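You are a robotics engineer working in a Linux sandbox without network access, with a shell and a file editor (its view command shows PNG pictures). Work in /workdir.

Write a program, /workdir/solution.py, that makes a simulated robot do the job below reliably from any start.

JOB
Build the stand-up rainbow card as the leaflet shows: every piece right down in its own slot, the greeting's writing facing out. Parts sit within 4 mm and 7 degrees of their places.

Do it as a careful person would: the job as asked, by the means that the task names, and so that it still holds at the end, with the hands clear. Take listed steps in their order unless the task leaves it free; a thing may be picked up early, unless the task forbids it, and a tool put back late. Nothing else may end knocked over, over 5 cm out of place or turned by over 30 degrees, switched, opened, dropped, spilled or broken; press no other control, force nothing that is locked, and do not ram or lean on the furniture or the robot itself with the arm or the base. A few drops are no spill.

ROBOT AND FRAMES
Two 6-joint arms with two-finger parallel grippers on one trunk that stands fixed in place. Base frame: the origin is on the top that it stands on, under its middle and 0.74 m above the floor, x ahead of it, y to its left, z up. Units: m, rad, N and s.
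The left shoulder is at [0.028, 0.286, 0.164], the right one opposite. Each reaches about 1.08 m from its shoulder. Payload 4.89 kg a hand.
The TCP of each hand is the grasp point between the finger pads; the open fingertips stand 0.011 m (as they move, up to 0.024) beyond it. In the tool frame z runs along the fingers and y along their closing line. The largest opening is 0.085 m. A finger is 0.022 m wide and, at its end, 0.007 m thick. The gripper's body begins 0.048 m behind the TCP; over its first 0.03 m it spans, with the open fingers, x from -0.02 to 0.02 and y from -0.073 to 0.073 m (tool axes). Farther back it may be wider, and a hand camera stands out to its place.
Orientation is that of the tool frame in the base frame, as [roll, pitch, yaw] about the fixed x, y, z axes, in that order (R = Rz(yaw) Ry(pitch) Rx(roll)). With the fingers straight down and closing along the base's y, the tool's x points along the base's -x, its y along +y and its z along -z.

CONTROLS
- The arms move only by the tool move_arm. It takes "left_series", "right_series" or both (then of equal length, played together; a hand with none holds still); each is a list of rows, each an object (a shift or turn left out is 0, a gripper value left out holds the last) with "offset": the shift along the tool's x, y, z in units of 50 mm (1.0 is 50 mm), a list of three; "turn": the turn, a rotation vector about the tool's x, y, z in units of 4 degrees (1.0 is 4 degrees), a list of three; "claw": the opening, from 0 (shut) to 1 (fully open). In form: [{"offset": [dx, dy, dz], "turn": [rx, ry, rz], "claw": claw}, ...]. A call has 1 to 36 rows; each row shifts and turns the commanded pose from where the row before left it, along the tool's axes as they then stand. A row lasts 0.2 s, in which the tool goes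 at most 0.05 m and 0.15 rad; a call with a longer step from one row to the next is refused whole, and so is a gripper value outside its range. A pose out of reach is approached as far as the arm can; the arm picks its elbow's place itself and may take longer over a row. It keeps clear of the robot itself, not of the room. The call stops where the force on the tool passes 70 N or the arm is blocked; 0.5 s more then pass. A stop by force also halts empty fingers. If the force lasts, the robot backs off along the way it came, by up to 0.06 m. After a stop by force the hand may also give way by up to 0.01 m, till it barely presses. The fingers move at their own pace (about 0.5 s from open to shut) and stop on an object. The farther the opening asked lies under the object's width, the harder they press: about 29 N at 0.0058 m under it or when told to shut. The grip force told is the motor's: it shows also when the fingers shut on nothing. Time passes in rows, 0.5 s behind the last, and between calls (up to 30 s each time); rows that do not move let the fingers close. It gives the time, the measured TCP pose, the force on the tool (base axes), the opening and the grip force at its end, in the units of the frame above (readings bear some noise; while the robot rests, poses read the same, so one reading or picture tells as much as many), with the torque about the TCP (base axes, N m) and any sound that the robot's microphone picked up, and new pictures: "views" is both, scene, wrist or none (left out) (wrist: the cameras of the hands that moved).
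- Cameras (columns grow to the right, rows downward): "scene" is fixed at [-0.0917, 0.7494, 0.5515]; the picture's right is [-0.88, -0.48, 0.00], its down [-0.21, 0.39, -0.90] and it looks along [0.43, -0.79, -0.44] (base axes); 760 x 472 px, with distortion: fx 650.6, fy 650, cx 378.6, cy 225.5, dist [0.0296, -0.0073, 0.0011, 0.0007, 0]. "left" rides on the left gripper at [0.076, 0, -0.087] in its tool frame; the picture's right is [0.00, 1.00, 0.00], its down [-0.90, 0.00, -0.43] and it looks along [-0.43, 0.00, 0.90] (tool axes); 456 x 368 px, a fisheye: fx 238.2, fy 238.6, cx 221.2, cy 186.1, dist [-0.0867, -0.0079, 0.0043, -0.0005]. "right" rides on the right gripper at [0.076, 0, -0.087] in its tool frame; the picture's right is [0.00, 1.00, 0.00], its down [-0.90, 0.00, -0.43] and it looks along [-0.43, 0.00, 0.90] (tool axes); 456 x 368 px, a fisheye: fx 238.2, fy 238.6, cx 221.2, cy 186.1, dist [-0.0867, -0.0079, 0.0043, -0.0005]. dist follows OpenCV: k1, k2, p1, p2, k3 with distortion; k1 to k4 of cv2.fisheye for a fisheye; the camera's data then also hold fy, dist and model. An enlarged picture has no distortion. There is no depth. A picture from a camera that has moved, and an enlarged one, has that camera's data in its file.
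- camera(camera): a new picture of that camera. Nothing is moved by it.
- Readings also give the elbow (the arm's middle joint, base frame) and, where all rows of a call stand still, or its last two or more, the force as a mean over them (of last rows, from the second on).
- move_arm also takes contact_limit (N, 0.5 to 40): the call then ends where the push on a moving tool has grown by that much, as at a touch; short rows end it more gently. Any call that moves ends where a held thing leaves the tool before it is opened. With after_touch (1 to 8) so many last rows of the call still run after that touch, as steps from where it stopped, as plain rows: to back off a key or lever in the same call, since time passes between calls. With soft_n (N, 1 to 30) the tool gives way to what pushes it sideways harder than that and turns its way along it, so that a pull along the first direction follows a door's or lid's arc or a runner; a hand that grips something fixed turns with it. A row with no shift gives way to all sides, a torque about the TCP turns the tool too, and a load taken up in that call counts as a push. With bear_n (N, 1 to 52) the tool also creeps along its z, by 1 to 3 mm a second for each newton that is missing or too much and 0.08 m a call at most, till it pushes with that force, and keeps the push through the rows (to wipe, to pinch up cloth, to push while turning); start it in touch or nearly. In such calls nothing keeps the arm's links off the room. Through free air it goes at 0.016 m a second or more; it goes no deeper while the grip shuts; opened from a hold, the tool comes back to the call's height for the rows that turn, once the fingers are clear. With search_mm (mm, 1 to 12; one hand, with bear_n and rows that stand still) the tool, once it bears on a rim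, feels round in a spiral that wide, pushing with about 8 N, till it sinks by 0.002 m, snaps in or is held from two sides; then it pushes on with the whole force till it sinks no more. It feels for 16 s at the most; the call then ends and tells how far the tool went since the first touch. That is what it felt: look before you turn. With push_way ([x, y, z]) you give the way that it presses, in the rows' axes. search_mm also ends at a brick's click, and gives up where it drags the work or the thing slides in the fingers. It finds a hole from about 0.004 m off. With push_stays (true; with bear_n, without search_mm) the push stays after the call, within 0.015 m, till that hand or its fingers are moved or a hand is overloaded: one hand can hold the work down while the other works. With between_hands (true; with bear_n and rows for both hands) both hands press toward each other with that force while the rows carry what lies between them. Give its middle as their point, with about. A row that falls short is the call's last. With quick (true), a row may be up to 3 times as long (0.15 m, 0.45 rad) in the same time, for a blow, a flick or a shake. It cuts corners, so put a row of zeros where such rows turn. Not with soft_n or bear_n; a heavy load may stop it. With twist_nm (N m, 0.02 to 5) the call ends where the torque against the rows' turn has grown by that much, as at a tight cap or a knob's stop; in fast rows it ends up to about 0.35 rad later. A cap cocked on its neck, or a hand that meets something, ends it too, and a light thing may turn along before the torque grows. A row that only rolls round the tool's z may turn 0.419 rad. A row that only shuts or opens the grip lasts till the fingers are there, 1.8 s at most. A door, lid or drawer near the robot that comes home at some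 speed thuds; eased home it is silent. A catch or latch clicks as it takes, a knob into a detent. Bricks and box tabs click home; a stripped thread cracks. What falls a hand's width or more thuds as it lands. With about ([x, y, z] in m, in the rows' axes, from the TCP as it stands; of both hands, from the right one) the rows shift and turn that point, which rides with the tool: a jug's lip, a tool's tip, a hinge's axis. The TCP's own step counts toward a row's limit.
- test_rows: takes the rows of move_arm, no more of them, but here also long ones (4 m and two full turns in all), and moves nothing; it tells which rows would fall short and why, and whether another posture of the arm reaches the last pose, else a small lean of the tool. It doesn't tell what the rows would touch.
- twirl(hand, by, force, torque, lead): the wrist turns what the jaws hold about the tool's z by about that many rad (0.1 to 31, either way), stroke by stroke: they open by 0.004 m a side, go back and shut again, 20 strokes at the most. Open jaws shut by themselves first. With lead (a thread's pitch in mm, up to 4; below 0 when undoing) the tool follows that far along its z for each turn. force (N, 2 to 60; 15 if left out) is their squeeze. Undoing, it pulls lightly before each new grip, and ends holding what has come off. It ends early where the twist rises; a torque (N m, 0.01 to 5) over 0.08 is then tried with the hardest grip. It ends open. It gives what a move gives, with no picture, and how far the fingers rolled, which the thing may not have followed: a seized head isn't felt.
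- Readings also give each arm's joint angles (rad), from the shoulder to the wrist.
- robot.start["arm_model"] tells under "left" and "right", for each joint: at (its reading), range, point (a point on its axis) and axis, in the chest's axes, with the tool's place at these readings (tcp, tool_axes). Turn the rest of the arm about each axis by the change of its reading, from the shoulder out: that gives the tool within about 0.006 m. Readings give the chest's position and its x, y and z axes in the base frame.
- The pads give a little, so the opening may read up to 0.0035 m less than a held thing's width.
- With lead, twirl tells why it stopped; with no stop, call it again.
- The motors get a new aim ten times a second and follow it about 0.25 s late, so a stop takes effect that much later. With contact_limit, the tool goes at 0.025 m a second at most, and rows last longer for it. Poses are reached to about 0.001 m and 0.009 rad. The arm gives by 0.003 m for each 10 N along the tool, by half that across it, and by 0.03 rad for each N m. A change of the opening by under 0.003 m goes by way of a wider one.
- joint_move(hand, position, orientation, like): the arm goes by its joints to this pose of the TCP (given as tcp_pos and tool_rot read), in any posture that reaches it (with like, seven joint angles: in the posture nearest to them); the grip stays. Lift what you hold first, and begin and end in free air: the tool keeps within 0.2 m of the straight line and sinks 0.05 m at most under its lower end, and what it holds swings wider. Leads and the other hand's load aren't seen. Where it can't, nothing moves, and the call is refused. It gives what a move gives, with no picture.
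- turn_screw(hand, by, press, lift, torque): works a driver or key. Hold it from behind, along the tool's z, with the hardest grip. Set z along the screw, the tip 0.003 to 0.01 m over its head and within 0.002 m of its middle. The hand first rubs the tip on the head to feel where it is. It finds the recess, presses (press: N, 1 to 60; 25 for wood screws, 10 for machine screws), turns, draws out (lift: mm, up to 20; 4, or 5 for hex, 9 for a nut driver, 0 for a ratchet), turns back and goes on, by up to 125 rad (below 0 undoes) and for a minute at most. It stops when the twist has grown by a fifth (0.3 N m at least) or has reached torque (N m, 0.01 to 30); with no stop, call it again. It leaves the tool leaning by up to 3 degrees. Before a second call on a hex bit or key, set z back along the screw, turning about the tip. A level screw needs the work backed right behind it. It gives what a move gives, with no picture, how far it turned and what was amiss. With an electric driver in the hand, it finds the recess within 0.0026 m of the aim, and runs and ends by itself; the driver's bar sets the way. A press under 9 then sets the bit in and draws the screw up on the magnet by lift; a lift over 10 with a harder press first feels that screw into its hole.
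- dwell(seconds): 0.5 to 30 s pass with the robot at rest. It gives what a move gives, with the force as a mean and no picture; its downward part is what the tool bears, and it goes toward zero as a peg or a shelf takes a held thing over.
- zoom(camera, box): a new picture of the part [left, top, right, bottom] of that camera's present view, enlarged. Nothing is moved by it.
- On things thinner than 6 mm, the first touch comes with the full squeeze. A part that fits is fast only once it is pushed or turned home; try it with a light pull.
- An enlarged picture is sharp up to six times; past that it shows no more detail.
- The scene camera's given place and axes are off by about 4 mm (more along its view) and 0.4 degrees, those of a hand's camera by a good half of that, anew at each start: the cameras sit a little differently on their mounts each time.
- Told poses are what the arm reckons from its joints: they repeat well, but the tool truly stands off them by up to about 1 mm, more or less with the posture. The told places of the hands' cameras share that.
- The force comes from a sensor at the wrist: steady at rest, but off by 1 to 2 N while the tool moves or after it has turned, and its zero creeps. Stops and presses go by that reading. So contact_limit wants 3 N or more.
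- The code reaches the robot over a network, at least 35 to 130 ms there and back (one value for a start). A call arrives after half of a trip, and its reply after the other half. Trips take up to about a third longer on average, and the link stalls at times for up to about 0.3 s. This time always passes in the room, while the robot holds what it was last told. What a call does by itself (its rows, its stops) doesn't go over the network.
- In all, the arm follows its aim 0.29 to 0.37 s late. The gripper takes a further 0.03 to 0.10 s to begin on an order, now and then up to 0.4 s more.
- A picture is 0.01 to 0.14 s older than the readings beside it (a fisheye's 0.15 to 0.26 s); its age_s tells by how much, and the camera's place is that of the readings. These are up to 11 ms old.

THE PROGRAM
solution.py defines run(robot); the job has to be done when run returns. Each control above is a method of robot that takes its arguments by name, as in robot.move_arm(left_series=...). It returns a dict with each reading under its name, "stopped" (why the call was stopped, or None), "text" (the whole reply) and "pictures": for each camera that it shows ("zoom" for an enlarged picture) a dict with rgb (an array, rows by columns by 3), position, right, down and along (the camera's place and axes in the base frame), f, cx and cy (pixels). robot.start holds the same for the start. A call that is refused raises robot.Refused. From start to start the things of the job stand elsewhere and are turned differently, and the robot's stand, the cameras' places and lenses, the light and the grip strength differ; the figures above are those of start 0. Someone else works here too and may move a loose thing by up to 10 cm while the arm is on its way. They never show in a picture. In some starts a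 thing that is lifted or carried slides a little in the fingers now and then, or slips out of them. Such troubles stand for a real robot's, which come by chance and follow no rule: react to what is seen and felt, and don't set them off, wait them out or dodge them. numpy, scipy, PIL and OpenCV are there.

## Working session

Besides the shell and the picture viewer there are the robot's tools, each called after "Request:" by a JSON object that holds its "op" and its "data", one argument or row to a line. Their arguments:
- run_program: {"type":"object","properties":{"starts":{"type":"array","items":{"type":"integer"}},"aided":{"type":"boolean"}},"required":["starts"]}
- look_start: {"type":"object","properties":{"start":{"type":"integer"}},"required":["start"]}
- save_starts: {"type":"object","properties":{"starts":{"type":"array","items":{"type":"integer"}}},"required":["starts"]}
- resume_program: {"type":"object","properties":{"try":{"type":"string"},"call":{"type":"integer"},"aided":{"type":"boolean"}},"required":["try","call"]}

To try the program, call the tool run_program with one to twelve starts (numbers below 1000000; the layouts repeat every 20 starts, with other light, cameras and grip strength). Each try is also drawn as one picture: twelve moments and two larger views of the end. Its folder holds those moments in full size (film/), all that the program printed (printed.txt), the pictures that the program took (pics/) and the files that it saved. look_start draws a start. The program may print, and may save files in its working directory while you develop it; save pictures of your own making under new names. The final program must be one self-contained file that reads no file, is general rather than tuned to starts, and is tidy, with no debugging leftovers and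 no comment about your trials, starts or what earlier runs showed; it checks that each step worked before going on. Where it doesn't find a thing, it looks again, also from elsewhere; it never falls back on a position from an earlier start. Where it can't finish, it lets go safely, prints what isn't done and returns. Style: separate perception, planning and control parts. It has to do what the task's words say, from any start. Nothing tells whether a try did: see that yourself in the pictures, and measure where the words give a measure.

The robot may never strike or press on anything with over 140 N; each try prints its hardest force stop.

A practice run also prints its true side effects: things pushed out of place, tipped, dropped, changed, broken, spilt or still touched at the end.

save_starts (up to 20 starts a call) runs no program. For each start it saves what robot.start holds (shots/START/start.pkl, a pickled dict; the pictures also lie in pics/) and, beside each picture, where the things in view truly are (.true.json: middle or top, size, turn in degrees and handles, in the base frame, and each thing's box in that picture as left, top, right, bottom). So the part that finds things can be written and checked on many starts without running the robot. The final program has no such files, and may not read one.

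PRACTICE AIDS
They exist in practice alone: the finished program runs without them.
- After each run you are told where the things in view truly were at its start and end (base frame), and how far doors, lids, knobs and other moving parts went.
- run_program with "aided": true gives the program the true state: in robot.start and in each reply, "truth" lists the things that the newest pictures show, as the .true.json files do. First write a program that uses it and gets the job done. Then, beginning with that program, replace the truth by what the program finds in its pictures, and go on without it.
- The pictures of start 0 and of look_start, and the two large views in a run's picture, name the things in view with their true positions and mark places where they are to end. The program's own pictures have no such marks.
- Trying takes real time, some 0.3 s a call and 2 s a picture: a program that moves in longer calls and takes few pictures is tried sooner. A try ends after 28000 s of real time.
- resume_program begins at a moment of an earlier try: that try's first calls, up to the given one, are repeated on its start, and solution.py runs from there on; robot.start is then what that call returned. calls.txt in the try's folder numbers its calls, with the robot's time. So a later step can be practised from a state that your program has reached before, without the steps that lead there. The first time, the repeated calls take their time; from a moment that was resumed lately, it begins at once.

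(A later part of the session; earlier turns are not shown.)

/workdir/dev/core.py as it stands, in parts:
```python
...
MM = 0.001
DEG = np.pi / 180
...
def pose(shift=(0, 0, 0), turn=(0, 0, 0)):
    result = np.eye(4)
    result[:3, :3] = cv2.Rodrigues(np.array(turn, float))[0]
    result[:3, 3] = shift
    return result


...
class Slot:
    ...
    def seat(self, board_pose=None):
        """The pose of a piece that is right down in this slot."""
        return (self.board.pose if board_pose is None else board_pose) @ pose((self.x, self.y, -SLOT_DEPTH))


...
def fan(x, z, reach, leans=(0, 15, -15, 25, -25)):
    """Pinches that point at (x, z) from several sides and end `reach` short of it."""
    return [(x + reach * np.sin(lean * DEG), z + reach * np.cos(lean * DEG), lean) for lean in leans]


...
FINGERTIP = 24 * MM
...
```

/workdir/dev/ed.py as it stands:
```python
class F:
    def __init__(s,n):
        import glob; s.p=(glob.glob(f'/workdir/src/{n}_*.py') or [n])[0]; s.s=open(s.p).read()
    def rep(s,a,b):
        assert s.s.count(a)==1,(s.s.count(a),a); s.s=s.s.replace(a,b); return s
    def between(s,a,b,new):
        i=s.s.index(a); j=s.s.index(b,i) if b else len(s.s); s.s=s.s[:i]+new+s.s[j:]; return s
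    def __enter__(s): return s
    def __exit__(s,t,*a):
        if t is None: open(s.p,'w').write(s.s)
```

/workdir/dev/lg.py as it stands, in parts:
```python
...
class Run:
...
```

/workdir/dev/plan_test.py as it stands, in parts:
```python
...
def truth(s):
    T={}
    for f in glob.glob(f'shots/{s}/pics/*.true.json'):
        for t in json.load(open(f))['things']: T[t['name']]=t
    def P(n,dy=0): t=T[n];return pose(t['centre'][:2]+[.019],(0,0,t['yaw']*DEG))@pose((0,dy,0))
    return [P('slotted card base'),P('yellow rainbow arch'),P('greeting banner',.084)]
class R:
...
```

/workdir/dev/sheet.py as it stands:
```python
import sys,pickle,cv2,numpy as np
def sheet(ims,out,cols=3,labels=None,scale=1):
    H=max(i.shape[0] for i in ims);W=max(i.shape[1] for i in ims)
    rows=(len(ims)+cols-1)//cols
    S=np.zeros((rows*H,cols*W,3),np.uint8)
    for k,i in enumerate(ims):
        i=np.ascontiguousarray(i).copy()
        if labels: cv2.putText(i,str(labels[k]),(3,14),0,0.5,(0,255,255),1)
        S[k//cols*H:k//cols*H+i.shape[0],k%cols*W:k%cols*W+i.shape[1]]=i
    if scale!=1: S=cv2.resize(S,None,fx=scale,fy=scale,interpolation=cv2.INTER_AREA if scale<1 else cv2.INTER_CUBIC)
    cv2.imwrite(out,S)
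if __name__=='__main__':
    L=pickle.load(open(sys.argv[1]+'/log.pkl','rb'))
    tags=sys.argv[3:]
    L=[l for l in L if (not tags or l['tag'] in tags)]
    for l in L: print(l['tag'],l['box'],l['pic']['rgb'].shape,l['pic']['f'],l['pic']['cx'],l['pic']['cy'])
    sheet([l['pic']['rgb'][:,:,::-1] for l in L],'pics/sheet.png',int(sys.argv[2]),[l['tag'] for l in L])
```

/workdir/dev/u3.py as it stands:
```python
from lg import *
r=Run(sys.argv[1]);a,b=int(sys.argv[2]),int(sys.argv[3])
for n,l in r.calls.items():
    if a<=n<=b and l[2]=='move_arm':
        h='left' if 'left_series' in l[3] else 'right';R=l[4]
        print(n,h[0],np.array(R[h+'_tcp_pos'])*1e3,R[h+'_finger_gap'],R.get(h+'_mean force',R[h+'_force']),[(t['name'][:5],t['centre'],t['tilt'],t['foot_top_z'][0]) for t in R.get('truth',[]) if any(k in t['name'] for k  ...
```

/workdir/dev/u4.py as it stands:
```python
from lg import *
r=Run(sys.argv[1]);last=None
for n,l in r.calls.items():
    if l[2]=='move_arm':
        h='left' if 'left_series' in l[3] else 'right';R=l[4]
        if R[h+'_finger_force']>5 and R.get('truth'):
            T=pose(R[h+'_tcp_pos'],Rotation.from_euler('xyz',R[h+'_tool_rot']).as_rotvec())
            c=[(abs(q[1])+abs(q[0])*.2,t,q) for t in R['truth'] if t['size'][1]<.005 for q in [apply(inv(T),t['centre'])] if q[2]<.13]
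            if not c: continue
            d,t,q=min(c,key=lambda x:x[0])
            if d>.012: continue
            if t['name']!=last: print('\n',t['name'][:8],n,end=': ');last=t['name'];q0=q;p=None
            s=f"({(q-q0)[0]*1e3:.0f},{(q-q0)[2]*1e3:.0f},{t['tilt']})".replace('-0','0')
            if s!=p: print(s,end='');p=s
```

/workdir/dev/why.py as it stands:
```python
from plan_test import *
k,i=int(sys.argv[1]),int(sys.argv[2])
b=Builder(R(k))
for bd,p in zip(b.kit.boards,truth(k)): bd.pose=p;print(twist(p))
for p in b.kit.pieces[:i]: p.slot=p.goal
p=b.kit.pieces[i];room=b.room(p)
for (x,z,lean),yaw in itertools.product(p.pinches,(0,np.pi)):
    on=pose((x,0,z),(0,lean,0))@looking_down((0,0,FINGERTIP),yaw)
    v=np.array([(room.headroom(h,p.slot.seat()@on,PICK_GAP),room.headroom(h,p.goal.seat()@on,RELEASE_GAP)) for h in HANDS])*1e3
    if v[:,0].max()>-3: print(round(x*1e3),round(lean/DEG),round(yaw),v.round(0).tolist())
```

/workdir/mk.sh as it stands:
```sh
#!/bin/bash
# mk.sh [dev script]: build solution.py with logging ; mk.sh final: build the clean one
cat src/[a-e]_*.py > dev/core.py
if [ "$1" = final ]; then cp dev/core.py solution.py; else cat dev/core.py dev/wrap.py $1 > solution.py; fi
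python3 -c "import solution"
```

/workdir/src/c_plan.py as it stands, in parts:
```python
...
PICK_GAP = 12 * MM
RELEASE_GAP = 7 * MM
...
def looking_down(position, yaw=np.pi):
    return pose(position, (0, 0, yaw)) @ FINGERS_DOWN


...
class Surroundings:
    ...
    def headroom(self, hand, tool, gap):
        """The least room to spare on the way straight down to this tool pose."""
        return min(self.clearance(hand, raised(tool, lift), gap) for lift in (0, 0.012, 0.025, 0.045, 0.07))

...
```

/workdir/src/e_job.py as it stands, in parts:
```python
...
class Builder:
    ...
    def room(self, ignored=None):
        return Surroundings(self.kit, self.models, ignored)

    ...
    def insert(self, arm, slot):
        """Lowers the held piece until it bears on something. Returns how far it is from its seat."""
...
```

```bash
cd /workdir && for a in "2 1" "9 1" "10 2" "14 1"; do echo == $a; python3 dev/why.py $a; done
```

```text
== 2 1
[0.212 0.085 0.019 0.    0.    0.07 ]
[ 0.34   0.31   0.019  0.     0.    -1.571]
[ 0.347 -0.203  0.019 -0.    -0.    -1.588]
0 -15 0 [[-3.0, 5.0], [-3.0, 5.0]]
0 -15 3 [[-3.0, -17.0], [-3.0, -17.0]]
0 25 0 [[-0.0, 8.0], [-0.0, 8.0]]
0 25 3 [[-0.0, 8.0], [-0.0, 8.0]]
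0 -25 0 [[9.0, -16.0], [9.0, -16.0]]
0 -25 3 [[9.0, -33.0], [9.0, -33.0]]
9 20 0 [[3.0, -0.0], [3.0, -0.0]]
9 20 3 [[3.0, -0.0], [3.0, -0.0]]
9 28 0 [[5.0, -3.0], [5.0, -3.0]]
9 28 3 [[5.0, -3.0], [5.0, -3.0]]
-9 -20 0 [[9.0, -14.0], [9.0, -14.0]]
-9 -20 3 [[9.0, -32.0], [9.0, -32.0]]
-9 -28 0 [[7.0, -31.0], [7.0, -31.0]]
-9 -28 3 [[7.0, -41.0], [7.0, -41.0]]
-9 -40 0 [[-1.0, -48.0], [5.0, -48.0]]
-9 -40 3 [[-1.0, -52.0], [5.0, -52.0]]
== 9 1
[ 0.372 -0.032  0.019  0.     0.     1.658]
[ 0.34   0.231  0.019  0.     0.    -1.431]
[ 0.353 -0.254  0.019  0.     0.    -1.518]
0 -15 0 [[-3.0, 1.0], [-3.0, -6.0]]
0 -15 3 [[-3.0, -23.0], [-3.0, -23.0]]
0 25 0 [[-0.0, -14.0], [-inf, 8.0]]
0 25 3 [[-0.0, -14.0], [-inf, 8.0]]
0 -25 0 [[9.0, -23.0], [9.0, -23.0]]
0 -25 3 [[9.0, -23.0], [9.0, -23.0]]
9 20 0 [[3.0, -9.0], [-inf, -0.0]]
9 20 3 [[3.0, -9.0], [-inf, -0.0]]
9 28 0 [[5.0, -30.0], [-inf, -3.0]]
9 28 3 [[5.0, -30.0], [-inf, -3.0]]
-9 -20 0 [[9.0, -21.0], [9.0, -21.0]]
-9 -20 3 [[9.0, -23.0], [9.0, -23.0]]
-9 -28 0 [[7.0, -36.0], [7.0, -36.0]]
-9 -28 3 [[7.0, -30.0], [7.0, -30.0]]
-9 -40 0 [[5.0, -49.0], [5.0, -49.0]]
-9 -40 3 [[5.0, -49.0], [5.0, -49.0]]
== 10 2
[ 0.191 -0.044  0.019 -0.    -0.    -2.775]
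[ 0.342  0.235  0.019 -0.    -0.    -1.676]
[ 0.345 -0.307  0.019 -0.    -0.    -1.606]
0 15 0 [[-1.0, -19.0], [-inf, -19.0]]
0 15 3 [[-1.0, -19.0], [-inf, -19.0]]
0 25 0 [[8.0, -28.0], [-inf, -28.0]]
0 25 3 [[8.0, -28.0], [-inf, -28.0]]
0 -25 0 [[-0.0, 8.0], [-inf, 8.0]]
0 -25 3 [[-0.0, 8.0], [-inf, 8.0]]
9 20 0 [[9.0, -30.0], [-inf, -30.0]]
9 20 3 [[9.0, -30.0], [-inf, -30.0]]
9 28 0 [[7.0, -35.0], [-inf, -35.0]]
9 28 3 [[7.0, -35.0], [-inf, -35.0]]
-9 -20 0 [[2.0, -0.0], [-inf, -0.0]]
-9 -20 3 [[2.0, -0.0], [-inf, -0.0]]
-9 -28 0 [[5.0, -3.0], [-inf, -3.0]]
-9 -28 3 [[5.0, -3.0], [-inf, -3.0]]
== 14 1
[ 0.207 -0.06   0.019  0.     0.    -0.489]
[ 0.297  0.221  0.019  0.     0.    -1.466]
[ 0.293 -0.311  0.019  0.     0.    -1.466]
0 -15 0 [[-3.0, 3.0], [-inf, 3.0]]
0 -15 3 [[-3.0, -16.0], [-inf, -16.0]]
0 25 0 [[-0.0, 8.0], [-inf, 8.0]]
0 25 3 [[-0.0, 8.0], [-inf, 8.0]]
0 -25 0 [[9.0, -17.0], [-inf, -17.0]]
0 -25 3 [[9.0, -38.0], [-inf, -38.0]]
9 20 0 [[3.0, -0.0], [-inf, -0.0]]
9 20 3 [[3.0, -0.0], [-inf, -0.0]]
9 28 0 [[5.0, -3.0], [-inf, -3.0]]
9 28 3 [[5.0, -3.0], [-inf, -3.0]]
-9 -20 0 [[9.0, -16.0], [-inf, -16.0]]
-9 -20 3 [[9.0, -33.0], [-inf, -33.0]]
-9 -28 0 [[7.0, -32.0], [7.0, -32.0]]
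-9 -28 3 [[7.0, -46.0], [7.0, -46.0]]
-9 -40 0 [[-0.0, -46.0], [5.0, -46.0]]
-9 -40 3 [[-0.0, -58.0], [5.0, -58.0]]
```

```bash
cd /workdir && cat > dev/t1.py <<'E'
from plan_test import *
for k,i,s in((2,1,1),(10,2,-1)):
  b=Builder(R(k))
  for bd,p in zip(b.kit.boards,truth(k)): bd.pose=p
  for p in b.kit.pieces[:i]: p.slot=p.goal
  p=b.kit.pieces[i];room=b.room(p)
  for z in (27,30):
   for x in (0,3,6,9):
    o=[]
    for lean in (20,24,28,32,36,40):
     on=pose((s*x*MM,0,z*MM),(0,s*lean*DEG,0))@looking_down((0,0,FINGERTIP),0)
     o.append("%4.1f/%4.1f"%(room.headroom('left',p.slot.seat()@on,PICK_GAP)*1e3,room.headroom('left',p.goal.seat()@on,RELEASE_GAP)*1e3))
    print(z,x,*o)
E
python3 dev/t1.py
```

```text
27 0 -4.8/ 8.0 -0.7/ 6.7  2.7/ 5.2  5.1/ 3.7  3.6/ 2.1 -0.6/ 0.4
27 3 -2.3/ 5.2  1.9/ 3.9  5.3/ 2.6  4.8/ 1.1  1.8/-0.4 -2.0/-1.9
27 6  0.2/ 2.4  4.0/ 1.2  5.8/-0.1  2.7/-1.4 -0.0/-2.8 -4.2/-3.8
27 9  2.9/-0.4  6.5/-1.5  5.0/-2.7  0.9/-3.8 -2.2/-3.8 -5.2/-3.8
30 0 -4.9/ 9.1 -1.0/ 7.9  3.3/ 6.6  5.3/ 5.3  3.0/ 3.8  0.3/ 2.3
30 3 -2.4/ 6.2  1.7/ 5.2  5.5/ 4.0  4.8/ 2.7  1.5/ 1.4 -2.1/-0.0
30 6 -0.4/ 3.4  4.5/ 2.4  6.3/ 1.3  2.6/ 0.2 -0.4/-1.0 -3.9/-2.3
30 9  2.5/ 0.6  6.8/-0.3  5.4/-1.3  0.5/-2.4 -1.4/-3.5 -4.8/-3.8
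27 0 -3.5/ 8.3 -1.0/ 6.9  2.7/ 5.4  6.4/ 3.8  3.1/ 2.2 -0.1/ 0.4
27 3 -2.7/ 5.5  1.0/ 4.2  5.2/ 2.8  5.0/ 1.3  0.9/-0.3 -1.8/-1.9
27 6 -0.2/ 2.7  3.7/ 1.4  7.3/ 0.1  3.0/-1.2 -1.0/-2.7 -3.6/-3.8
27 9  2.1/-0.1  6.4/-1.3  5.1/-2.5  1.1/-3.8 -2.8/-3.8 -4.5/-3.8
30 0 -3.4/ 9.4 -1.1/ 8.2  2.5/ 6.8  6.4/ 5.4  3.5/ 3.9 -0.6/ 2.4
30 3 -1.7/ 6.5  1.4/ 5.4  5.0/ 4.2  5.0/ 2.9  1.4/ 1.5 -1.8/ 0.1
30 6  0.0/ 3.7  3.8/ 2.7  7.7/ 1.5  2.8/ 0.3 -1.2/-0.9 -3.4/-2.2
30 9  2.5/ 0.9  6.3/-0.1  5.4/-1.1  0.8/-2.2 -2.5/-3.3 -4.8/-3.8
```

```bash
cd /workdir && python3 - <<'E'
import sys; sys.path.insert(0,'dev')
from ed import F
with F('a') as f:
    f.rep("pinches = fan(0, 31, 0) + fan(9, 27, 0, (20, 28, 40)) + fan(-9, 27, 0, (-20, -28, -40))",
          "pinches = fan(0, 30, 0, (0, 15, -15, 24, -24, 31, -31)) + [(8, 29, 21), (-8, 29, -21)]")
E
./mk.sh; (python3 dev/plan_test.py 0 1 2 3 4 5 6 7 8 9 > /tmp/p1.txt & python3 dev/plan_test.py 10 11 12 13 14 15 16 17 18 19 > /tmp/p2.txt; wait); cat /tmp/p1.txt /tmp/p2.txt
```

```text
0 l+0 r+-21 r-21 r+0 r-0 l+0 l+0 l--33 l--40 r+0 r+0 r+0 r+15 l+0 713 5
1 l+0 l+-21 l--21 r+15 r+0 r+0 r+0 l+-33 l+-40 r+0 r+0 r+0 r+15 l+0 834 5
2 r+-15 r+21 r+-21 r+0 r+0 r-0 l+0 l--33 l--40 r+0 r+0 r+0 r+15 l+0 595 5
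3 l+0 r+-21 l+21 r+0B r+0B r+0B r+0B l+-33 l+-40 r+0 r+0 r-0 r--15 l+0 885 5
4 l+0 l+-21 l+21 l+15 l+15 l+0 l-0 l--33 l--40 r-0 r-0 r-0 r--15 l+0 793 5
5 r+0 r+-21 r-21 r+0 r+0 r-0 l+0 l--33 l--40 r+0 r+0 r+0 r+15 l+0 704 5
6 r+0 r+-21 r+-21 r+0 r+0 r-0 l-0 l--33 l--40 r+0 r+0 r+0 r+15 l-0 445 3
7 l+0 l--21 l+21 l+0 l-0 l-0 l-0 l--33 l--40 r+0 r+0 r+0 r+15 l+0 581 4
8 l+0 r+-21 l+21 l+0 l+0 l+0 l-0 l+33 l+40 r+0 r+0 r+0 l+15B l+0B 561 4
9 l+-25 FAIL:left cloud:no hand  l--21 l+15 l+0 l+0 l+0 l--33 l--40 r+0 r+0 r+0 r+15 l+0 687 5
10 l+0 r+-21 l+-21 r+0 r+0 l+0 l-0 l-33 l+-40 r+0 r+0 r+0 r+15 l+0 519 4
11 l+0 r+-21 l+21 r+0 r+0 r+0 l+0 l+-40 l+-40 r+0 r+0 r+0 r+15 l+0 856 5
12 l+0 r+-21 l+21 r+0 r+0 r+0 l+0 r--33 l+-40 r+0 r+0 r+0 r+15 l+0 826 5
13 r+0 r+-21 r-21 r+0 r-0 r+0 l-0 l--33 l--40 r+0 r+0 r+0 r+15 l-0 468 3
14 l+0 l--21 l+21 l+15 l--15 l+0 l-0 l--33 l--40 r+0 r+0 r+0 r+15 l+0 636 5
15 r+0B r+-21B r+-21B r+15B r+0B r+0B r-0B l--33 l+-40 r+0 r+0 r+0 r+15 l+0 543 3
16 l+0 r+-21 r+-21 r+0 r+0 l+0 l+0 l--33 l--40 r+0 r+0 r+0 r+15 l+0 678 4
17 l+0 r+-21 r+-21 r+0 r+0 l+0 l+0 l--33 l-40 r+0 r+0 r+0 r+15 l+0 819 5
18 r+0 r+-21 r+21 r+0 r-0 r+0 l-0 l--33 l--40 r+0 r+0 r+0 r+15 l-0 521 4
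19 r+0 r+-21 l+21 r-0 r-0 r-0 l-0 l-33 l+-40 r-0 r-0 r-0 r--15 l+0 759 4
```

Request:
{"op": "run_program", "data": {
  "starts": [0,1,2,3],
  "aided": true
}}

```text
start 0: the program ran to its end; ended at 568 s after 347 calls; force stops 0; side effects: none; picture: runs/015_start0/film.png
truly, at the start (base frame, m): slotted card base middle [0.238, -0.044, 0.01], turned 6.0 degrees; greeting banner middle [0.262, -0.277, 0.024], turned -84.0 degrees; paper cloud middle [0.309, -0.225, 0.03], turned -84.0 degrees; paper cloud middle [0.319, -0.319, 0.03], turned -84.0 degrees; purple rainbow arch middle [0.238, 0.267, 0.034], turned -87.0 degrees; blue rainbow arch middle [0.272, 0.269, 0.04], turned -87.0 degrees; green rainbow arch middle [0.306, 0.271, 0.046], turned -87.0 degrees; yellow rainbow arch middle [0.34, 0.273, 0.052], turned -87.0 degrees; orange rainbow arch middle [0.374, 0.275, 0.058], turned -87.0 degrees; red rainbow arch middle [0.408, 0.276, 0.064], turned -87.0 degrees; pink paper balloon middle [0.366, -0.224, 0.071], turned -84.0 degrees; teal paper balloon middle [0.373, -0.308, 0.083], turned -84.0 degrees; purple paper balloon middle [0.433, -0.3, 0.086], turned -84.0 degrees; paper sun middle [0.425, -0.22, 0.083], turned -84.0 degrees; sky panel middle [0.44, 0.278, 0.09], turned -87.0 degrees; rainbow card leaflet middle [0.605, -0.018, 0.133], turned -93.0 degrees
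truly, at the end (base frame, m): slotted card base middle [0.239, -0.057, 0.01], turned 5.0 degrees; greeting banner middle [0.245, -0.12, 0.024], turned 5.0 degrees; paper cloud middle [0.175, -0.112, 0.03], turned 5.0 degrees; paper cloud middle [0.312, -0.1, 0.03], turned 5.0 degrees; purple rainbow arch middle [0.243, -0.092, 0.034], turned 5.0 degrees; blue rainbow arch middle [0.241, -0.079, 0.04], turned 5.0 degrees; green rainbow arch middle [0.24, -0.066, 0.046], turned 5.0 degrees; yellow rainbow arch middle [0.239, -0.053, 0.052], turned 5.0 degrees; orange rainbow arch middle [0.238, -0.04, 0.058], turned 5.0 degrees; red rainbow arch middle [0.237, -0.026, 0.064], turned 5.0 degrees; pink paper balloon middle [0.366, -0.224, 0.071], turned -84.0 degrees; teal paper balloon middle [0.373, -0.308, 0.083], turned -84.0 degrees; purple paper balloon middle [0.228, -0.013, 0.086], turned 5.0 degrees; paper sun middle [0.168, -0.019, 0.083], turned 5.0 degrees; sky panel middle [0.44, 0.278, 0.09], turned -87.0 degrees; narrow drying rack middle [0.347, -0.269, 0.01], turned -84.0 degrees
^^^^
  File "solution.py", line 1073, in come_to
    raise Trouble(f"the {board.name} keeps moving")
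<run_path>.Trouble: the narrow rack keeps moving

start 1: the program ran to its end; ended at 481 s after 250 calls; force stops 0; side effects: none; picture: runs/015_start1/film.png
truly, at the start (base frame, m): slotted card base middle [0.308, 0.114, 0.01], turned 80.0 degrees; greeting banner middle [0.21, -0.144, 0.024], turned -91.0 degrees; paper cloud middle [0.263, -0.098, 0.03], turned -91.0 degrees; paper cloud middle [0.261, -0.192, 0.03], turned -91.0 degrees; purple rainbow arch middle [0.193, 0.387, 0.034], turned -80.0 degrees; blue rainbow arch middle [0.226, 0.393, 0.04], turned -80.0 degrees; green rainbow arch middle [0.26, 0.398, 0.046], turned -80.0 degrees; yellow rainbow arch middle [0.293, 0.404, 0.052], turned -80.0 degrees; orange rainbow arch middle [0.327, 0.41, 0.058], turned -80.0 degrees; red rainbow arch middle [0.36, 0.416, 0.064], turned -80.0 degrees; pink paper balloon middle [0.319, -0.104, 0.071], turned -91.0 degrees; teal paper balloon middle [0.316, -0.188, 0.083], turned -91.0 degrees; purple paper balloon middle [0.376, -0.187, 0.086], turned -91.0 degrees; paper sun middle [0.378, -0.107, 0.083], turned -91.0 degrees; sky panel middle [0.393, 0.421, 0.09], turned -80.0 degrees; rainbow card leaflet middle [0.546, 0.123, 0.133], turned -89.0 degrees
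truly, at the end (base frame, m): slotted card base middle [0.315, 0.112, 0.01], turned 80.0 degrees; greeting banner middle [0.377, 0.101, 0.024], turned 80.0 degrees; paper cloud middle [0.352, 0.036, 0.03], turned 80.0 degrees; paper cloud middle [0.375, 0.172, 0.03], turned 80.0 degrees; purple rainbow arch middle [0.35, 0.106, 0.034], turned 80.0 degrees; blue rainbow arch middle [0.337, 0.108, 0.04], turned 80.0 degrees; green rainbow arch middle [0.325, 0.11, 0.046], turned 80.0 degrees; yellow rainbow arch middle [0.312, 0.112, 0.052], turned 80.0 degrees; orange rainbow arch middle [0.299, 0.115, 0.058], turned 80.0 degrees; red rainbow arch middle [0.36, 0.415, 0.064], turned -80.0 degrees; pink paper balloon middle [0.319, -0.104, 0.071], turned -91.0 degrees; teal paper balloon middle [0.316, -0.188, 0.083], turned -91.0 degrees; purple paper balloon middle [0.376, -0.187, 0.086], turned -91.0 degrees; paper sun middle [0.377, -0.107, 0.083], turned -91.0 degrees; sky panel middle [0.392, 0.421, 0.09], turned -80.0 degrees; rainbow card leaflet middle [0.546, 0.123, 0.133], turned -89.0 degrees
^^^^^^^^
  File "solution.py", line 1132, in choose_grip
    raise Trouble("no hand can take it there")
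<run_path>.Trouble: no hand can take it there

start 2: the program ran to its end; ended at 642 s after 362 calls; force stops 0; side effects: rb sky is still touched; picture: runs/015_start2/film.png
truly, at the start (base frame, m): slotted card base middle [0.212, 0.085, 0.01], turned 4.0 degrees; greeting banner middle [0.263, -0.202, 0.024], turned -91.0 degrees; paper cloud middle [0.316, -0.156, 0.03], turned -91.0 degrees; paper cloud middle [0.315, -0.25, 0.03], turned -91.0 degrees; purple rainbow arch middle [0.238, 0.31, 0.034], turned -90.0 degrees; blue rainbow arch middle [0.272, 0.31, 0.04], turned -90.0 degrees; green rainbow arch middle [0.306, 0.31, 0.046], turned -90.0 degrees; yellow rainbow arch middle [0.34, 0.31, 0.052], turned -90.0 degrees; orange rainbow arch middle [0.374, 0.31, 0.058], turned -90.0 degrees; red rainbow arch middle [0.408, 0.31, 0.064], turned -90.0 degrees; pink paper balloon middle [0.372, -0.161, 0.071], turned -91.0 degrees; teal paper balloon middle [0.37, -0.245, 0.083], turned -91.0 degrees; purple paper balloon middle [0.43, -0.244, 0.086], turned -91.0 degrees; paper sun middle [0.431, -0.164, 0.083], turned -91.0 degrees; sky panel middle [0.441, 0.31, 0.09], turned -90.0 degrees; rainbow card leaflet middle [0.594, 0.098, 0.133], turned -88.0 degrees
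truly, at the end (base frame, m): slotted card base middle [0.213, 0.075, 0.01], turned 4.0 degrees; greeting banner middle [0.217, 0.012, 0.024], turned 4.0 degrees; paper cloud middle [0.147, 0.022, 0.03], turned 4.0 degrees; paper cloud middle [0.285, 0.031, 0.03], turned 4.0 degrees; purple rainbow arch middle [0.215, 0.04, 0.034], turned 4.0 degrees; blue rainbow arch middle [0.214, 0.053, 0.04], turned 4.0 degrees; green rainbow arch middle [0.213, 0.066, 0.046], turned 4.0 degrees; yellow rainbow arch middle [0.212, 0.079, 0.052], turned 4.0 degrees; orange rainbow arch middle [0.212, 0.093, 0.058], turned 4.0 degrees; red rainbow arch middle [0.21, 0.104, 0.064], turned 4.0 degrees; pink paper balloon middle [0.292, 0.126, 0.071], turned 4.0 degrees; teal paper balloon middle [0.259, 0.123, 0.083], turned 4.0 degrees; purple paper balloon middle [0.202, 0.119, 0.086], turned 4.0 degrees; paper sun middle [0.142, 0.115, 0.083], turned 4.0 degrees; sky panel middle [0.208, 0.134, 0.36], turned 4.0 degrees; narrow drying rack middle [0.348, -0.203, 0.01], turned -91.0 degrees
^^^^^
  File "solution.py", line 1049, in find_again
    raise Trouble(f"the {board.name} is not seen")
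<run_path>.Trouble: the card base is not seen

start 3: the program ran to its end; ended at 466 s after 245 calls; force stops 0; side effects: none; picture: runs/015_start3/film.png
truly, at the start (base frame, m): slotted card base middle [0.195, 0.027, 0.01], turned 72.0 degrees; greeting banner middle [0.206, -0.204, 0.024], turned -93.0 degrees; paper cloud middle [0.261, -0.16, 0.03], turned -93.0 degrees; paper cloud middle [0.256, -0.253, 0.03], turned -93.0 degrees; purple rainbow arch middle [0.188, 0.335, 0.034], turned -95.0 degrees; blue rainbow arch middle [0.222, 0.332, 0.04], turned -95.0 degrees; green rainbow arch middle [0.256, 0.329, 0.046], turned -95.0 degrees; yellow rainbow arch middle [0.29, 0.326, 0.052], turned -95.0 degrees; orange rainbow arch middle [0.324, 0.323, 0.058], turned -95.0 degrees; red rainbow arch middle [0.358, 0.32, 0.064], turned -95.0 degrees; pink paper balloon middle [0.317, -0.167, 0.071], turned -93.0 degrees; teal paper balloon middle [0.311, -0.251, 0.083], turned -93.0 degrees; purple paper balloon middle [0.371, -0.253, 0.086], turned -93.0 degrees; paper sun middle [0.376, -0.173, 0.083], turned -93.0 degrees; sky panel middle [0.39, 0.317, 0.09], turned -95.0 degrees; rainbow card leaflet middle [0.54, 0.074, 0.133], turned -89.0 degrees
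truly, at the end (base frame, m): slotted card base middle [0.207, 0.023, 0.01], turned 73.0 degrees; greeting banner middle [0.267, 0.004, 0.024], turned 73.0 degrees; paper cloud middle [0.233, -0.058, 0.03], turned 73.0 degrees; paper cloud middle [0.274, 0.074, 0.03], turned 73.0 degrees; purple rainbow arch middle [0.24, 0.012, 0.034], turned 73.0 degrees; blue rainbow arch middle [0.228, 0.016, 0.04], turned 73.0 degrees; green rainbow arch middle [0.216, 0.02, 0.046], turned 73.0 degrees; yellow rainbow arch middle [0.203, 0.024, 0.052], turned 73.0 degrees; orange rainbow arch middle [0.19, 0.028, 0.058], turned 73.0 degrees; red rainbow arch middle [0.358, 0.32, 0.064], turned -95.0 degrees; pink paper balloon middle [0.318, -0.167, 0.071], turned -93.0 degrees; teal paper balloon middle [0.312, -0.251, 0.083], turned -93.0 degrees; purple paper balloon middle [0.371, -0.253, 0.086], turned -93.0 degrees; paper sun middle [0.376, -0.173, 0.083], turned -93.0 degrees; sky panel middle [0.39, 0.317, 0.09], turned -95.0 degrees; narrow drying rack middle [0.292, -0.208, 0.01], turned -93.0 degrees
^^^^^^^^
  File "solution.py", line 1132, in choose_grip
    raise Trouble("no hand can take it there")
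<run_path>.Trouble: no hand can take it there
```

```bash
cd /workdir && cat > dev/mv.py <<'E'
from lg import *
# when do boards move (truth)
for name in sys.argv[1:]:
  r=Run(name);last={};print('==',name)
  for n,l in r.calls.items():
    for t in l[4].get('truth',[]):
        if 'base' in t['name'] or 'rack' in t['name'] or 'leaflet' in t['name']:
            c=np.r_[np.array(t['centre'][:2])*1e3,t['yaw']]
            if t['name'] in last and np.abs(c-last[t['name']]).max()>1.6: print(n,t['name'][-9:],c-last[t['name']],end='; ');last[t['name']]=c
            last.setdefault(t['name'],c)
  print()
E
python3 dev/mv.py 15:0 15:1 15:2 15:3; for s in 0 1 2 3; do python3 dev/u4.py 15:$s; done
```

```text
== 15:0
154 card base [ 1. -3.  0.]; 179 card base [ 0. -3.  0.]; 201 card base [ 0. -3.  0.]; 224 card base [ 0. -3. -1.]; 
== 15:1
153 card base [ 2. -1.  0.]; 178 card base [2. 0. 0.]; 205 card base [ 3. -1.  0.]; 
== 15:2
149 card base [ 0. -4.  0.]; 177 card base [ 0. -2.  0.]; 202 card base [ 1. -3.  0.]; 
== 15:3
174 card base [ 3. -1.  0.]; 195 card base [ 3. -2.  0.]; 216 card base [ 4. -1.  0.]; 241 card base [2. 0. 1.]; 

 greeting 45: (0,0,0)(1,1,0)(0,1,0)(0,0,0)(-1,1,0)(0,0,1)(0,1,1)(0,0,0)
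 paper cl 68: (0,0,0)(1,1,0)(0,0,0)(0,1,0)(0,0,0)(0,1,0)(0,2,0)(-1,2,0)(-1,1,0)(-1,2,0)(0,2,0)(-1,2,0)(0,1,0)
 purple r 119: (0,0,0)(0,1,0)(-1,0,0)(0,1,0)(0,0,0)(0,1,0)(0,0,0)
 blue rai 141: (0,0,0)(0,1,0)(0,0,0)(-1,0,0)(0,1,0)(-1,1,0)(-1,0,0)
 green ra 165: (0,0,0)(0,1,0)(0,0,0)(0,1,0)(0,0,0)(0,1,0)(0,0,0)(0,1,0)(0,0,0)
 yellow r 189: (0,0,0)(-1,1,0)(0,1,0)(0,0,0)(-1,1,0)(0,1,0)(0,0,0)
 paper su 256: (0,0,0)(1,1,0)(0,0,0)
 purple p 292: (0,0,0)(-1,1,0)(0,1,0)(-1,1,0)(0,1,0)(-1,1,0)(0,1,0)
 greeting 45: (0,0,0)(1,0,0)(1,1,0)(1,0,0)(0,0,0)(0,1,0)(0,0,0)(1,0,0)(1,1,0)(1,0,0)
 paper cl 73: (0,0,0)(0,1,0)(0,0,0)(2,0,0)(1,1,0)(1,0,0)(2,0,0)(1,0,0)(1,1,0)(1,0,0)
 purple r 118: (0,0,0)(0,1,0)(1,1,0)(0,0,0)(1,0,0)(1,1,0)(1,0,0)
 blue rai 139: (0,0,0)(1,1,0)(0,1,0)(0,0,0)(0,1,0)(0,0,0)(0,1,0)(0,0,0)
 green ra 163: (0,0,0)(1,1,0)(0,1,0)(0,0,0)(0,1,0)(-1,0,0)(1,0,0)(0,1,0)(0,0,0)
 yellow r 194: (0,0,0)(-1,0,0)(-1,1,0)(-1,0,0)
 greeting 49: (0,0,0)(0,1,0)(0,0,0)(1,0,0)(0,0,0)(1,0,0)(0,1,0)(1,1,0)(1,0,0)(0,1,0)
 paper cl 73: (0,0,0)(-1,0,0)(0,1,0)(0,0,0)(0,1,0)(13,0,0)(12,0,0)(13,0,0)(13,-1,0)(13,0,0)(12,0,0)(13,0,0)(13,-1,0)
 purple r 116: (0,0,0)(0,1,0)(0,0,0)(0,1,0)(0,0,0)
 blue rai 138: (0,0,0)(0,1,0)(0,0,0)(0,1,0)(-1,1,0)(-1,0,0)
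 green ra 164: (0,0,0)(0,1,0)(-1,0,0)(-1,1,0)(-1,0,0)(-1,1,0)(0,0,0)
 yellow r 187: (0,0,0)(0,1,0)(1,0,0)(2,1,0)(1,1,0)(2,1,0)(1,0,0)(2,1,0)(1,0,0)
 paper su 257: (0,0,0)(0,1,0)(0,0,0)(0,1,0)
 purple p 278: (0,0,0)(0,1,0)(0,0,0)(0,1,0)(0,0,0)
 teal pap 303: (0,0,0)(1,0,0)(0,1,0)(1,0,0)
 pink pap 328: (0,0,0)(0,1,0)(1,1,0)(0,0,0)(0,1,0)(0,0,0)(1,1,0)(0,0,0)(0,1,0)
 sky pane 351: (0,0,0)(1,0,0)
 greeting 53: (0,0,0)(0,1,0)(-1,5,0)(-1,5,1)(0,5,1)(-1,6,16)(0,5,15)(0,5,6)(-1,5,1)(0,5,0)(0,6,0)(0,5,0)(-1,5,0)
 paper cl 85: (0,0,1)(0,1,0)(-1,0,0)(0,0,0)(-1,0,0)(0,0,0)(-1,1,0)(0,0,0)(-14,0,0)(-13,0,0)(-14,0,0)(-13,0,0)(-14,0,0)(-13,0,0)(-13,1,0)
 purple r 138: (0,0,0)(0,1,0)(-1,0,0)(-1,1,0)(0,1,0)(-1,0,0)
 blue rai 163: (0,0,0)(0,1,0)(0,0,0)(0,1,0)(-1,0,0)
 green ra 184: (0,0,0)(0,1,0)(0,0,0)(0,1,0)(0,0,0)
 yellow r 205: (0,0,0)(-1,1,0)(-1,0,0)(0,1,0)(0,0,0)
```

```bash
cd /workdir && for s in 0 1 2 3; do echo == $s; grep -E "insert|choose_grip|face_on|press_down.*->|align -> F|find_again|TEST" runs/015_start$s/trace.txt | sed 's/ cpu.*//; s/choose_grip//; s/  */ /g' | cut -c1-150 | tr '\n' ';' ; echo; done
```

```text
== 0
[39 64.2] greeting banner -> Grip(left x0 side1.0 lean-0 cost1.5);[56 101.1] insert -> -0.0001;[62 110.7] left cloud -> Grip(right x-17 side1.0 lean-21 cost2.5);[79 145.4] insert -> -0.0000;[84 148.8] right cloud -> Grip(right x-17 side1.0 lean-21 cost3.3);[102 186.0] insert -> -0.0001;[107 191.6] TEST right hand would fall short: row 15, 16, 17, 18 (row 15: the arm would meet the other arm; short by 0.004 m and 0.017 rad; another po;[108 191.6] TEST right hand would fall short: row 17, 18, 19, 20, 21 (row 17: the arm would meet the other arm; short by 0.019 m and 0.227 rad; anothe;[110 191.6] TEST right hand would fall short: row 14 (row 14: the arm would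 meet the other arm; short by 0.008 m and 0.0 rad; another posture of the a;[112 191.6] purple arch -> Grip(right x10 side-1.0 lean-15 cost2.0);[129 229.4] insert -> -0.0002;[135 234.8] blue arch -> Grip(right x0 side-1.0 lean-0 cost2.5);[153 270.6] insert -> -0.0002;[159 277.6] green arch -> Grip(left x0 side1.0 lean-0 cost2.0);[178 317.4] insert -> -0.0001;[183 320.6] yellow arch -> Grip(left x0 side-1.0 lean-0 cost1.6);[200 353.7] insert -> -0.0001;[205 356.9] orange arch -> Grip(left x87 side-1.0 lean-33 cost6.1);[223 396.6] insert -> 0.0005;[228 401.4] red arch -> Grip(left x99 side-1.0 lean-40 cost8.6);[245 440.3] insert -> 0.0002;[250 445.4] sun -> Grip(right x0 side1.0 lean-0 cost0.5);[268 480.9] insert -> -0.0001;[274 487.9] purple balloon -> Grip(right x0 side1.0 lean-0 cost0.0);[276 492.0] > find_again right narrow rack 1.0000;[284 498.9] > find_again right narrow rack 1.0000;[302 527.5] insert -> 0.0004;[307 531.1] teal balloon -> Grip(right x0 side1.0 lean-0 cost0.0);[309 535.5] > find_again right narrow rack 1.0000;[317 542.5] > find_again right narrow rack 1.0000;[325 549.5] > find_again right narrow rack 1.0000;[333 556.3] > find_again right narrow rack 1.0000;[341 563.3] > find_again right narrow rack 1.0000;
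== 1
[39 70.3] greeting banner -> Grip(left x0 side1.0 lean-0 cost1.5);[54 103.7] insert -> 0.0123;[62 118.9] insert -> -0.0006;[67 122.3] left cloud -> Grip(left x-17 side1.0 lean-21 cost3.0);[83 162.1] insert -> -0.0003;[88 165.7] right cloud -> Grip(left x17 side-1.0 lean-21 cost3.0);[106 205.3] insert -> 0.0004;[112 213.8] purple arch -> Grip(right x10 side1.0 lean15 cost2.5);[128 251.9] insert -> 0.0000;[133 255.7] blue arch -> Grip(right x0 side1.0 lean-0 cost2.5);[152 301.3] insert -> 0.0001;[157 305.4] green arch -> Grip(right x0 side1.0 lean-0 cost2.5);[177 352.4] insert -> 0.0001;[182 355.8] TEST right hand would fall short: row 18, 19, 20, 21, 22, 23, 24, 25, 26, 27, 28, 29, 30, 31, 32, 33 (row 18: joint 3 at its end (1 is at ;[184 355.8] TEST right hand would fall short: row 9, 10, 11, 12, 13, 14, 15, 16, 17, 18, 19, 20, 21 (row 9: joint 3 at its end (1 is at the shoulder);;[185 355.8] TEST right hand would fall short: row 26, 27, 28, 29, 30 (row 26: joint 3 at its end (1 is at the shoulder); short by 0.013 m and 0.122 ra;[186 355.8] TEST right hand would fall short: row 10, 11 (row 10: joint 3 at its end (1 is at the shoulder); short by 0.021 m and 0.035 rad; no clear ;[188 355.8] yellow arch -> Grip(right x19 side-1.0 lean-15 cost3.6);[204 391.4] insert -> 0.0003;[210 400.0] orange arch -> Grip(left x87 side-1.0 lean-33 cost6.6);[225 436.1] insert -> 0.0152;[229 442.4] insert -> 0.0151;[234 455.8] face_on [ 2.64 0. -5.17 -0. -66.46 0. ] 0.9786476868327402;[243 474.7] insert -> -0.0002;[248 479.3] TEST left hand would fall short: row 27, 28, 29, 30 (row 27: the arm would meet the other arm; short by 0.029 m and 0.175 rad; another pos;[250 479.3] TEST left hand would fall short: row 26, 27, 28, 29, 30, 31 (row 26: the arm would meet the other arm; short by 0.004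 m and 0.035 rad; ano;[250 479.3] ! Trouble('no hand can take it there'); grip = self.(piece); File "solution.py", line 1132, in ;
== 2
[20 30.1] > find_again left card base;[26 44.7] > find_again right card base;[43 65.2] greeting banner -> Grip(right x-6 side1.0 lean-15 cost1.0);[62 105.9] insert -> -0.0000;[67 109.5] left cloud -> Grip(right x17 side1.0 lean21 cost3.5);[83 143.1] insert -> -0.0001;[88 146.9] right cloud -> Grip(right x-17 side1.0 lean-21 cost3.3);[105 182.4] insert -> -0.0003;[110 185.8] purple arch -> Grip(right x0 side1.0 lean-0 cost1.0);[126 217.7] insert -> 0.0000;[131 221.2] blue arch -> Grip(right x0 side-1.0 lean-0 cost2.5);[148 258.1] insert -> -0.0001;[153 261.8] TEST right hand would fall short: row 11 (row 11: the arm would meet the other arm; short by 0.011 m and 0.0 rad; another posture of the a;[155 261.8] TEST right hand would fall short: row 11 (row 11: the arm would meet the other arm; short by 0.012 m and 0.0 rad; another posture of the a;[158 266.9] green arch -> Grip(left x16 side-1.0 lean-15 cost3.0);[176 303.4] insert -> -0.0011;[181 306.5] yellow arch -> Grip(left x0 side1.0 lean-0 cost1.6);[201 350.1] insert -> -0.0002;[206 353.3] orange arch -> Grip(left x87 side-1.0 lean-33 cost6.1);[222 388.3] insert -> 0.0004;[227 393.5] red arch -> Grip(left x-99 side1.0 lean-40 cost8.6);[245 436.9] insert -> 0.0001;[251 448.7] sun -> Grip(right x0 side1.0 lean-0 cost0.5);[267 479.1] insert -> 0.0005;[272 483.0] purple balloon -> Grip(right x0 side1.0 lean-0 cost0.0);[292 522.8] insert -> -0.0004;[297 526.0] teal balloon -> Grip(right x0 side1.0 lean-0 cost0.0);[317 565.4] insert -> -0.0001;[322 568.6] pink balloon -> Grip(right x5 side1.0 lean15 cost1.0);[341 606.7] insert -> 0.0005;[347 617.2] sky panel -> Grip(left x21 side1.0 lean-0 cost0.5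);[355 637.1] > find_again left card base 1.0000;[362 641.2] ! find_again Trouble('the card base is not seen'); self.find_again(arm, board, slack); File "solution.py", line 1049, in find_again;
== 3
[47 71.2] greeting banner -> Grip(right x-6 side1.0 lean-15 cost1.1);[59 99.6] align -> False;[64 117.6] face_on [ 1.62 0. -4.58 -0. -4.9 0. ] 1.0;[74 140.8] insert -> 0.0001;[79 144.5] left cloud -> Grip(right x-17 side1.0 lean-21 cost2.0);[97 186.1] insert -> -0.0004;[103 194.3] right cloud -> Grip(left x17 side1.0 lean21 cost3.5);[121 234.5] insert -> 0.0004;[128 248.4] TEST right hand would fall short: row 17, 18 (row 17: the arm would meet the other arm; short by 0.03 m and 0.0 rad; another posture of th;[130 248.4] TEST right hand would fall short: row 17, 18 (row 17: the arm would meet the other arm; short by 0.03 m and 0.0 rad; another posture of th;[132 248.4] purple arch -> Grip(right x10 side1.0 lean15 cost2.5);[148 285.1] insert -> 0.0003;[153 288.6] TEST right hand would fall short: row 19 (row 19: the arm would meet the other arm; short by 0.028 m and 0.0 rad; another posture of the a;[155 288.6] TEST right hand would fall short: row 10 (row 10: the arm would meet the other arm; short by 0.028 m and 0.0 rad; another posture of the a;[157 288.6] blue arch -> Grip(right x13 side1.0 lean15 cost3.5);[173 326.6] insert -> 0.0004;[178 330.3] green arch -> Grip(right x0 side1.0 lean-0 cost2.5);[194 367.0] insert -> -0.0002;[199 370.6] yellow arch -> Grip(right x0 side1.0 lean-0 cost2.6);[215 406.5] insert -> -0.0004;[221 413.9] orange arch -> Grip(left x-87 side1.0 lean-33 cost6.7);[240 457.5] insert -> 0.0002;[245 466.2] ! Trouble('no hand can take it there'); grip = self.(piece); File "solution.py", line 1132, in ;
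```

```bash
cd /workdir && python3 dev/u3.py 15:0 176 181 base blue green; tail -1 runs/015_start0/trace.txt; grep -A22 "^\[307" runs/015_start0/trace.txt | cut -c1-170 | head -30; grep -A30 "^\[352" runs/015_start2/trace.txt | cut -c1-170 | head -12
```

```text
176 l [239.7 -55.8 103.6] 0.0029 [0.12, -0.41, 0.01] [('slott', [0.239, -0.047, 0.01], 0, 0.0), ('blue ', [0.241, -0.069, 0.04], 0, 0.004), ('green', [0.239, -0.056, 0.056], 0, 0.014)]
177 l [239.4 -55.7  95.4] 0.0029 [0.01, -0.18, 0.2] [('slott', [0.239, -0.047, 0.01], 0, 0.0), ('blue ', [0.241, -0.069, 0.04], 0, 0.004), ('green', [0.239, -0.056, 0.047], 0, 0.006)]
178 l [239.7 -56.1  93.5] 0.0029 [-0.03, 0.16, 2.57] [('slott', [0.239, -0.047, 0.01], 0, 0.0), ('blue ', [0.241, -0.069, 0.04], 0, 0.004), ('green', [0.239, -0.056, 0.046], 0, 0.004)]
179 l [240.  -56.6  93.1] 0.0061 [-0.3, 0.28, 2.2] [('slott', [0.239, -0.05, 0.01], 0, 0.0), ('blue ', [0.241, -0.071, 0.04], 1, 0.004), ('green', [0.24, -0.058, 0.046], 1, 0.004)]
180 l [239.6 -56.  127.5] 0.0061 [0.07, 0.36, -0.54] [('slott', [0.239, -0.05, 0.01], 0, 0.0), ('blue ', [0.241, -0.071, 0.04], 1, 0.004), ('green', [0.24, -0.058, 0.046], 1, 0.004)]
[347 567.3] real 683 {'move_arm': array([209.  , 567.3 , 519.69]), 'zoom': array([ 96. ,   0. , 100.8]), 'camera': array([14.  ,  0.  , 14.94]), 'test_rows': array([28.  ,  0.  , 11.06])}
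[307 531.1]   choose_grip teal balloon -> Grip(right x0 side1.0 lean-0 cost0.0) cpu 0.2
[308 535.5]    move r 16  [ 374.6 -306.8  217.7] F [0.37, -0.19, -0.49] gap 0.0116 0.0 
[309 535.5]   fit_board narrow rack -> ([  346.12  -266.61    18.98    -0.17    -0.19 -1466.65], 0.5133) cpu 0.1
[309 535.5]   fit_board narrow rack -> ([  346.12  -266.61    18.98    -0.17    -0.19 -1466.65], 0.5133) cpu 0.1
[309 535.5] > find_again  right narrow rack 1.0000
[311 535.5]   fit_board narrow rack -> ([ 346.09 -266.96   18.93   -0.34    0.19 1675.25], 0.5357) cpu 0.0
[311 535.5]   fit_board narrow rack -> ([ 346.09 -266.96   18.93   -0.34    0.19 1675.24], 0.5357) cpu 0.0
[311 535.5]   fit_board narrow rack -> ([  346.1   -267.01    18.89    -0.2     -0.29 -1466.2 ], 0.5752) cpu 0.1
[311 535.5]   fit_board narrow rack -> ([  346.1   -267.01    18.89    -0.2     -0.29 -1466.2 ], 0.5752) cpu 0.1
[311 535.5]   fit_board narrow rack -> ([ 375.04 -231.25   19.01    0.13   -0.04  104.85], 0.3468) cpu 0.1
[311 535.5]   fit_board narrow rack -> ([ 375.03 -231.25   19.03    0.12   -0.04  104.84], 0.3468) cpu 0.0
[311 535.5]   fit_board narrow rack -> ([  375.06  -231.24    18.9      0.03     0.17 -3036.52], 0.3762) cpu 0.0
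[311 535.5]   fit_board narrow rack -> ([  375.05  -231.24    18.91     0.03     0.17 -3036.5 ], 0.3762) cpu 0.0
[311 535.5]   locate_board narrow rack -> None cpu 0.6
[312 535.5]   fit_board narrow rack -> ([ 280.42 -273.96   18.28   -0.05    0.06 1674.98], 0.2966) cpu 0.0
[312 535.5]   fit_board narrow rack -> ([ 280.42 -273.97   18.28   -0.05    0.06 1674.96], 0.2897) cpu 0.0
[312 535.5]   fit_board narrow rack -> ([  310.35  -270.77    18.01     0.      -0.11 -1466.63], 0.1824) cpu 0.0
[312 535.5]   fit_board narrow rack -> ([  310.35  -270.77    18.01     0.      -0.11 -1466.65], 0.1824) cpu 0.0
[312 535.5]   fit_board narrow rack -> ([ 269.45 -242.4    18.99    0.      0.    103.93], 0.1485) cpu 0.1
[312 535.5]   fit_board narrow rack -> ([ 269.46 -242.39   19.01   -0.      0.01  103.86], 0.1471) cpu 0.0
[312 535.5]   fit_board narrow rack -> ([  269.46  -242.39    18.96     0.      -0.01 -3037.69], 0.1415) cpu 0.1
[312 535.5]   fit_board narrow rack -> ([  269.46  -242.39    18.96    -0.      -0.01 -3037.62], 0.1415) cpu 0.0
[312 535.5]   locate_board narrow rack -> None cpu 0.5
[352 627.4]    move l 7 8 [439.9 289.  205.3] F [0.0, 0.0, -1.4] gap 0.0029 30.4 
[352 627.4]   pick sky panel -> left cpu 0.5
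[352 627.4] > place  left card base
[353 635.4]    move l 36  [242.4 138.5 360.2] F [3.8, -0.8, -1.7] gap 0.0029 31.4 
[354 637.1]    move l 5  [228.3 135.3 360.3] F [3.84, -1.39, -1.59] gap 0.0029 30.8 
[355 637.1]   fit_board card base -> ([211.11  76.79  18.56   0.17   0.38  62.8 ], 0.5725) cpu 0.0
[355 637.1]   fit_board card base -> ([211.11  76.79  18.56   0.17   0.38  62.8 ], 0.5725) cpu 0.0
[355 637.1] > find_again  left card base 1.0000
[357 637.1]   fit_board card base -> ([211.12  76.68  18.83   0.09   0.29  62.55], 0.4924) cpu 0.0
[357 637.1]   fit_board card base -> ([211.12  76.69  18.85   0.11   0.3   62.58], 0.5385) cpu 0.0
[357 637.1]   fit_board card base -> ([  211.14    76.79    19.15    -0.22     0.04 -3079.17], 0.1471) cpu 0.1
[357 637.1]   fit_board card base -> ([  211.13    77.26    19.33    -0.02    -0.12 -3079.6 ], 0.2229) cpu 0.1
```

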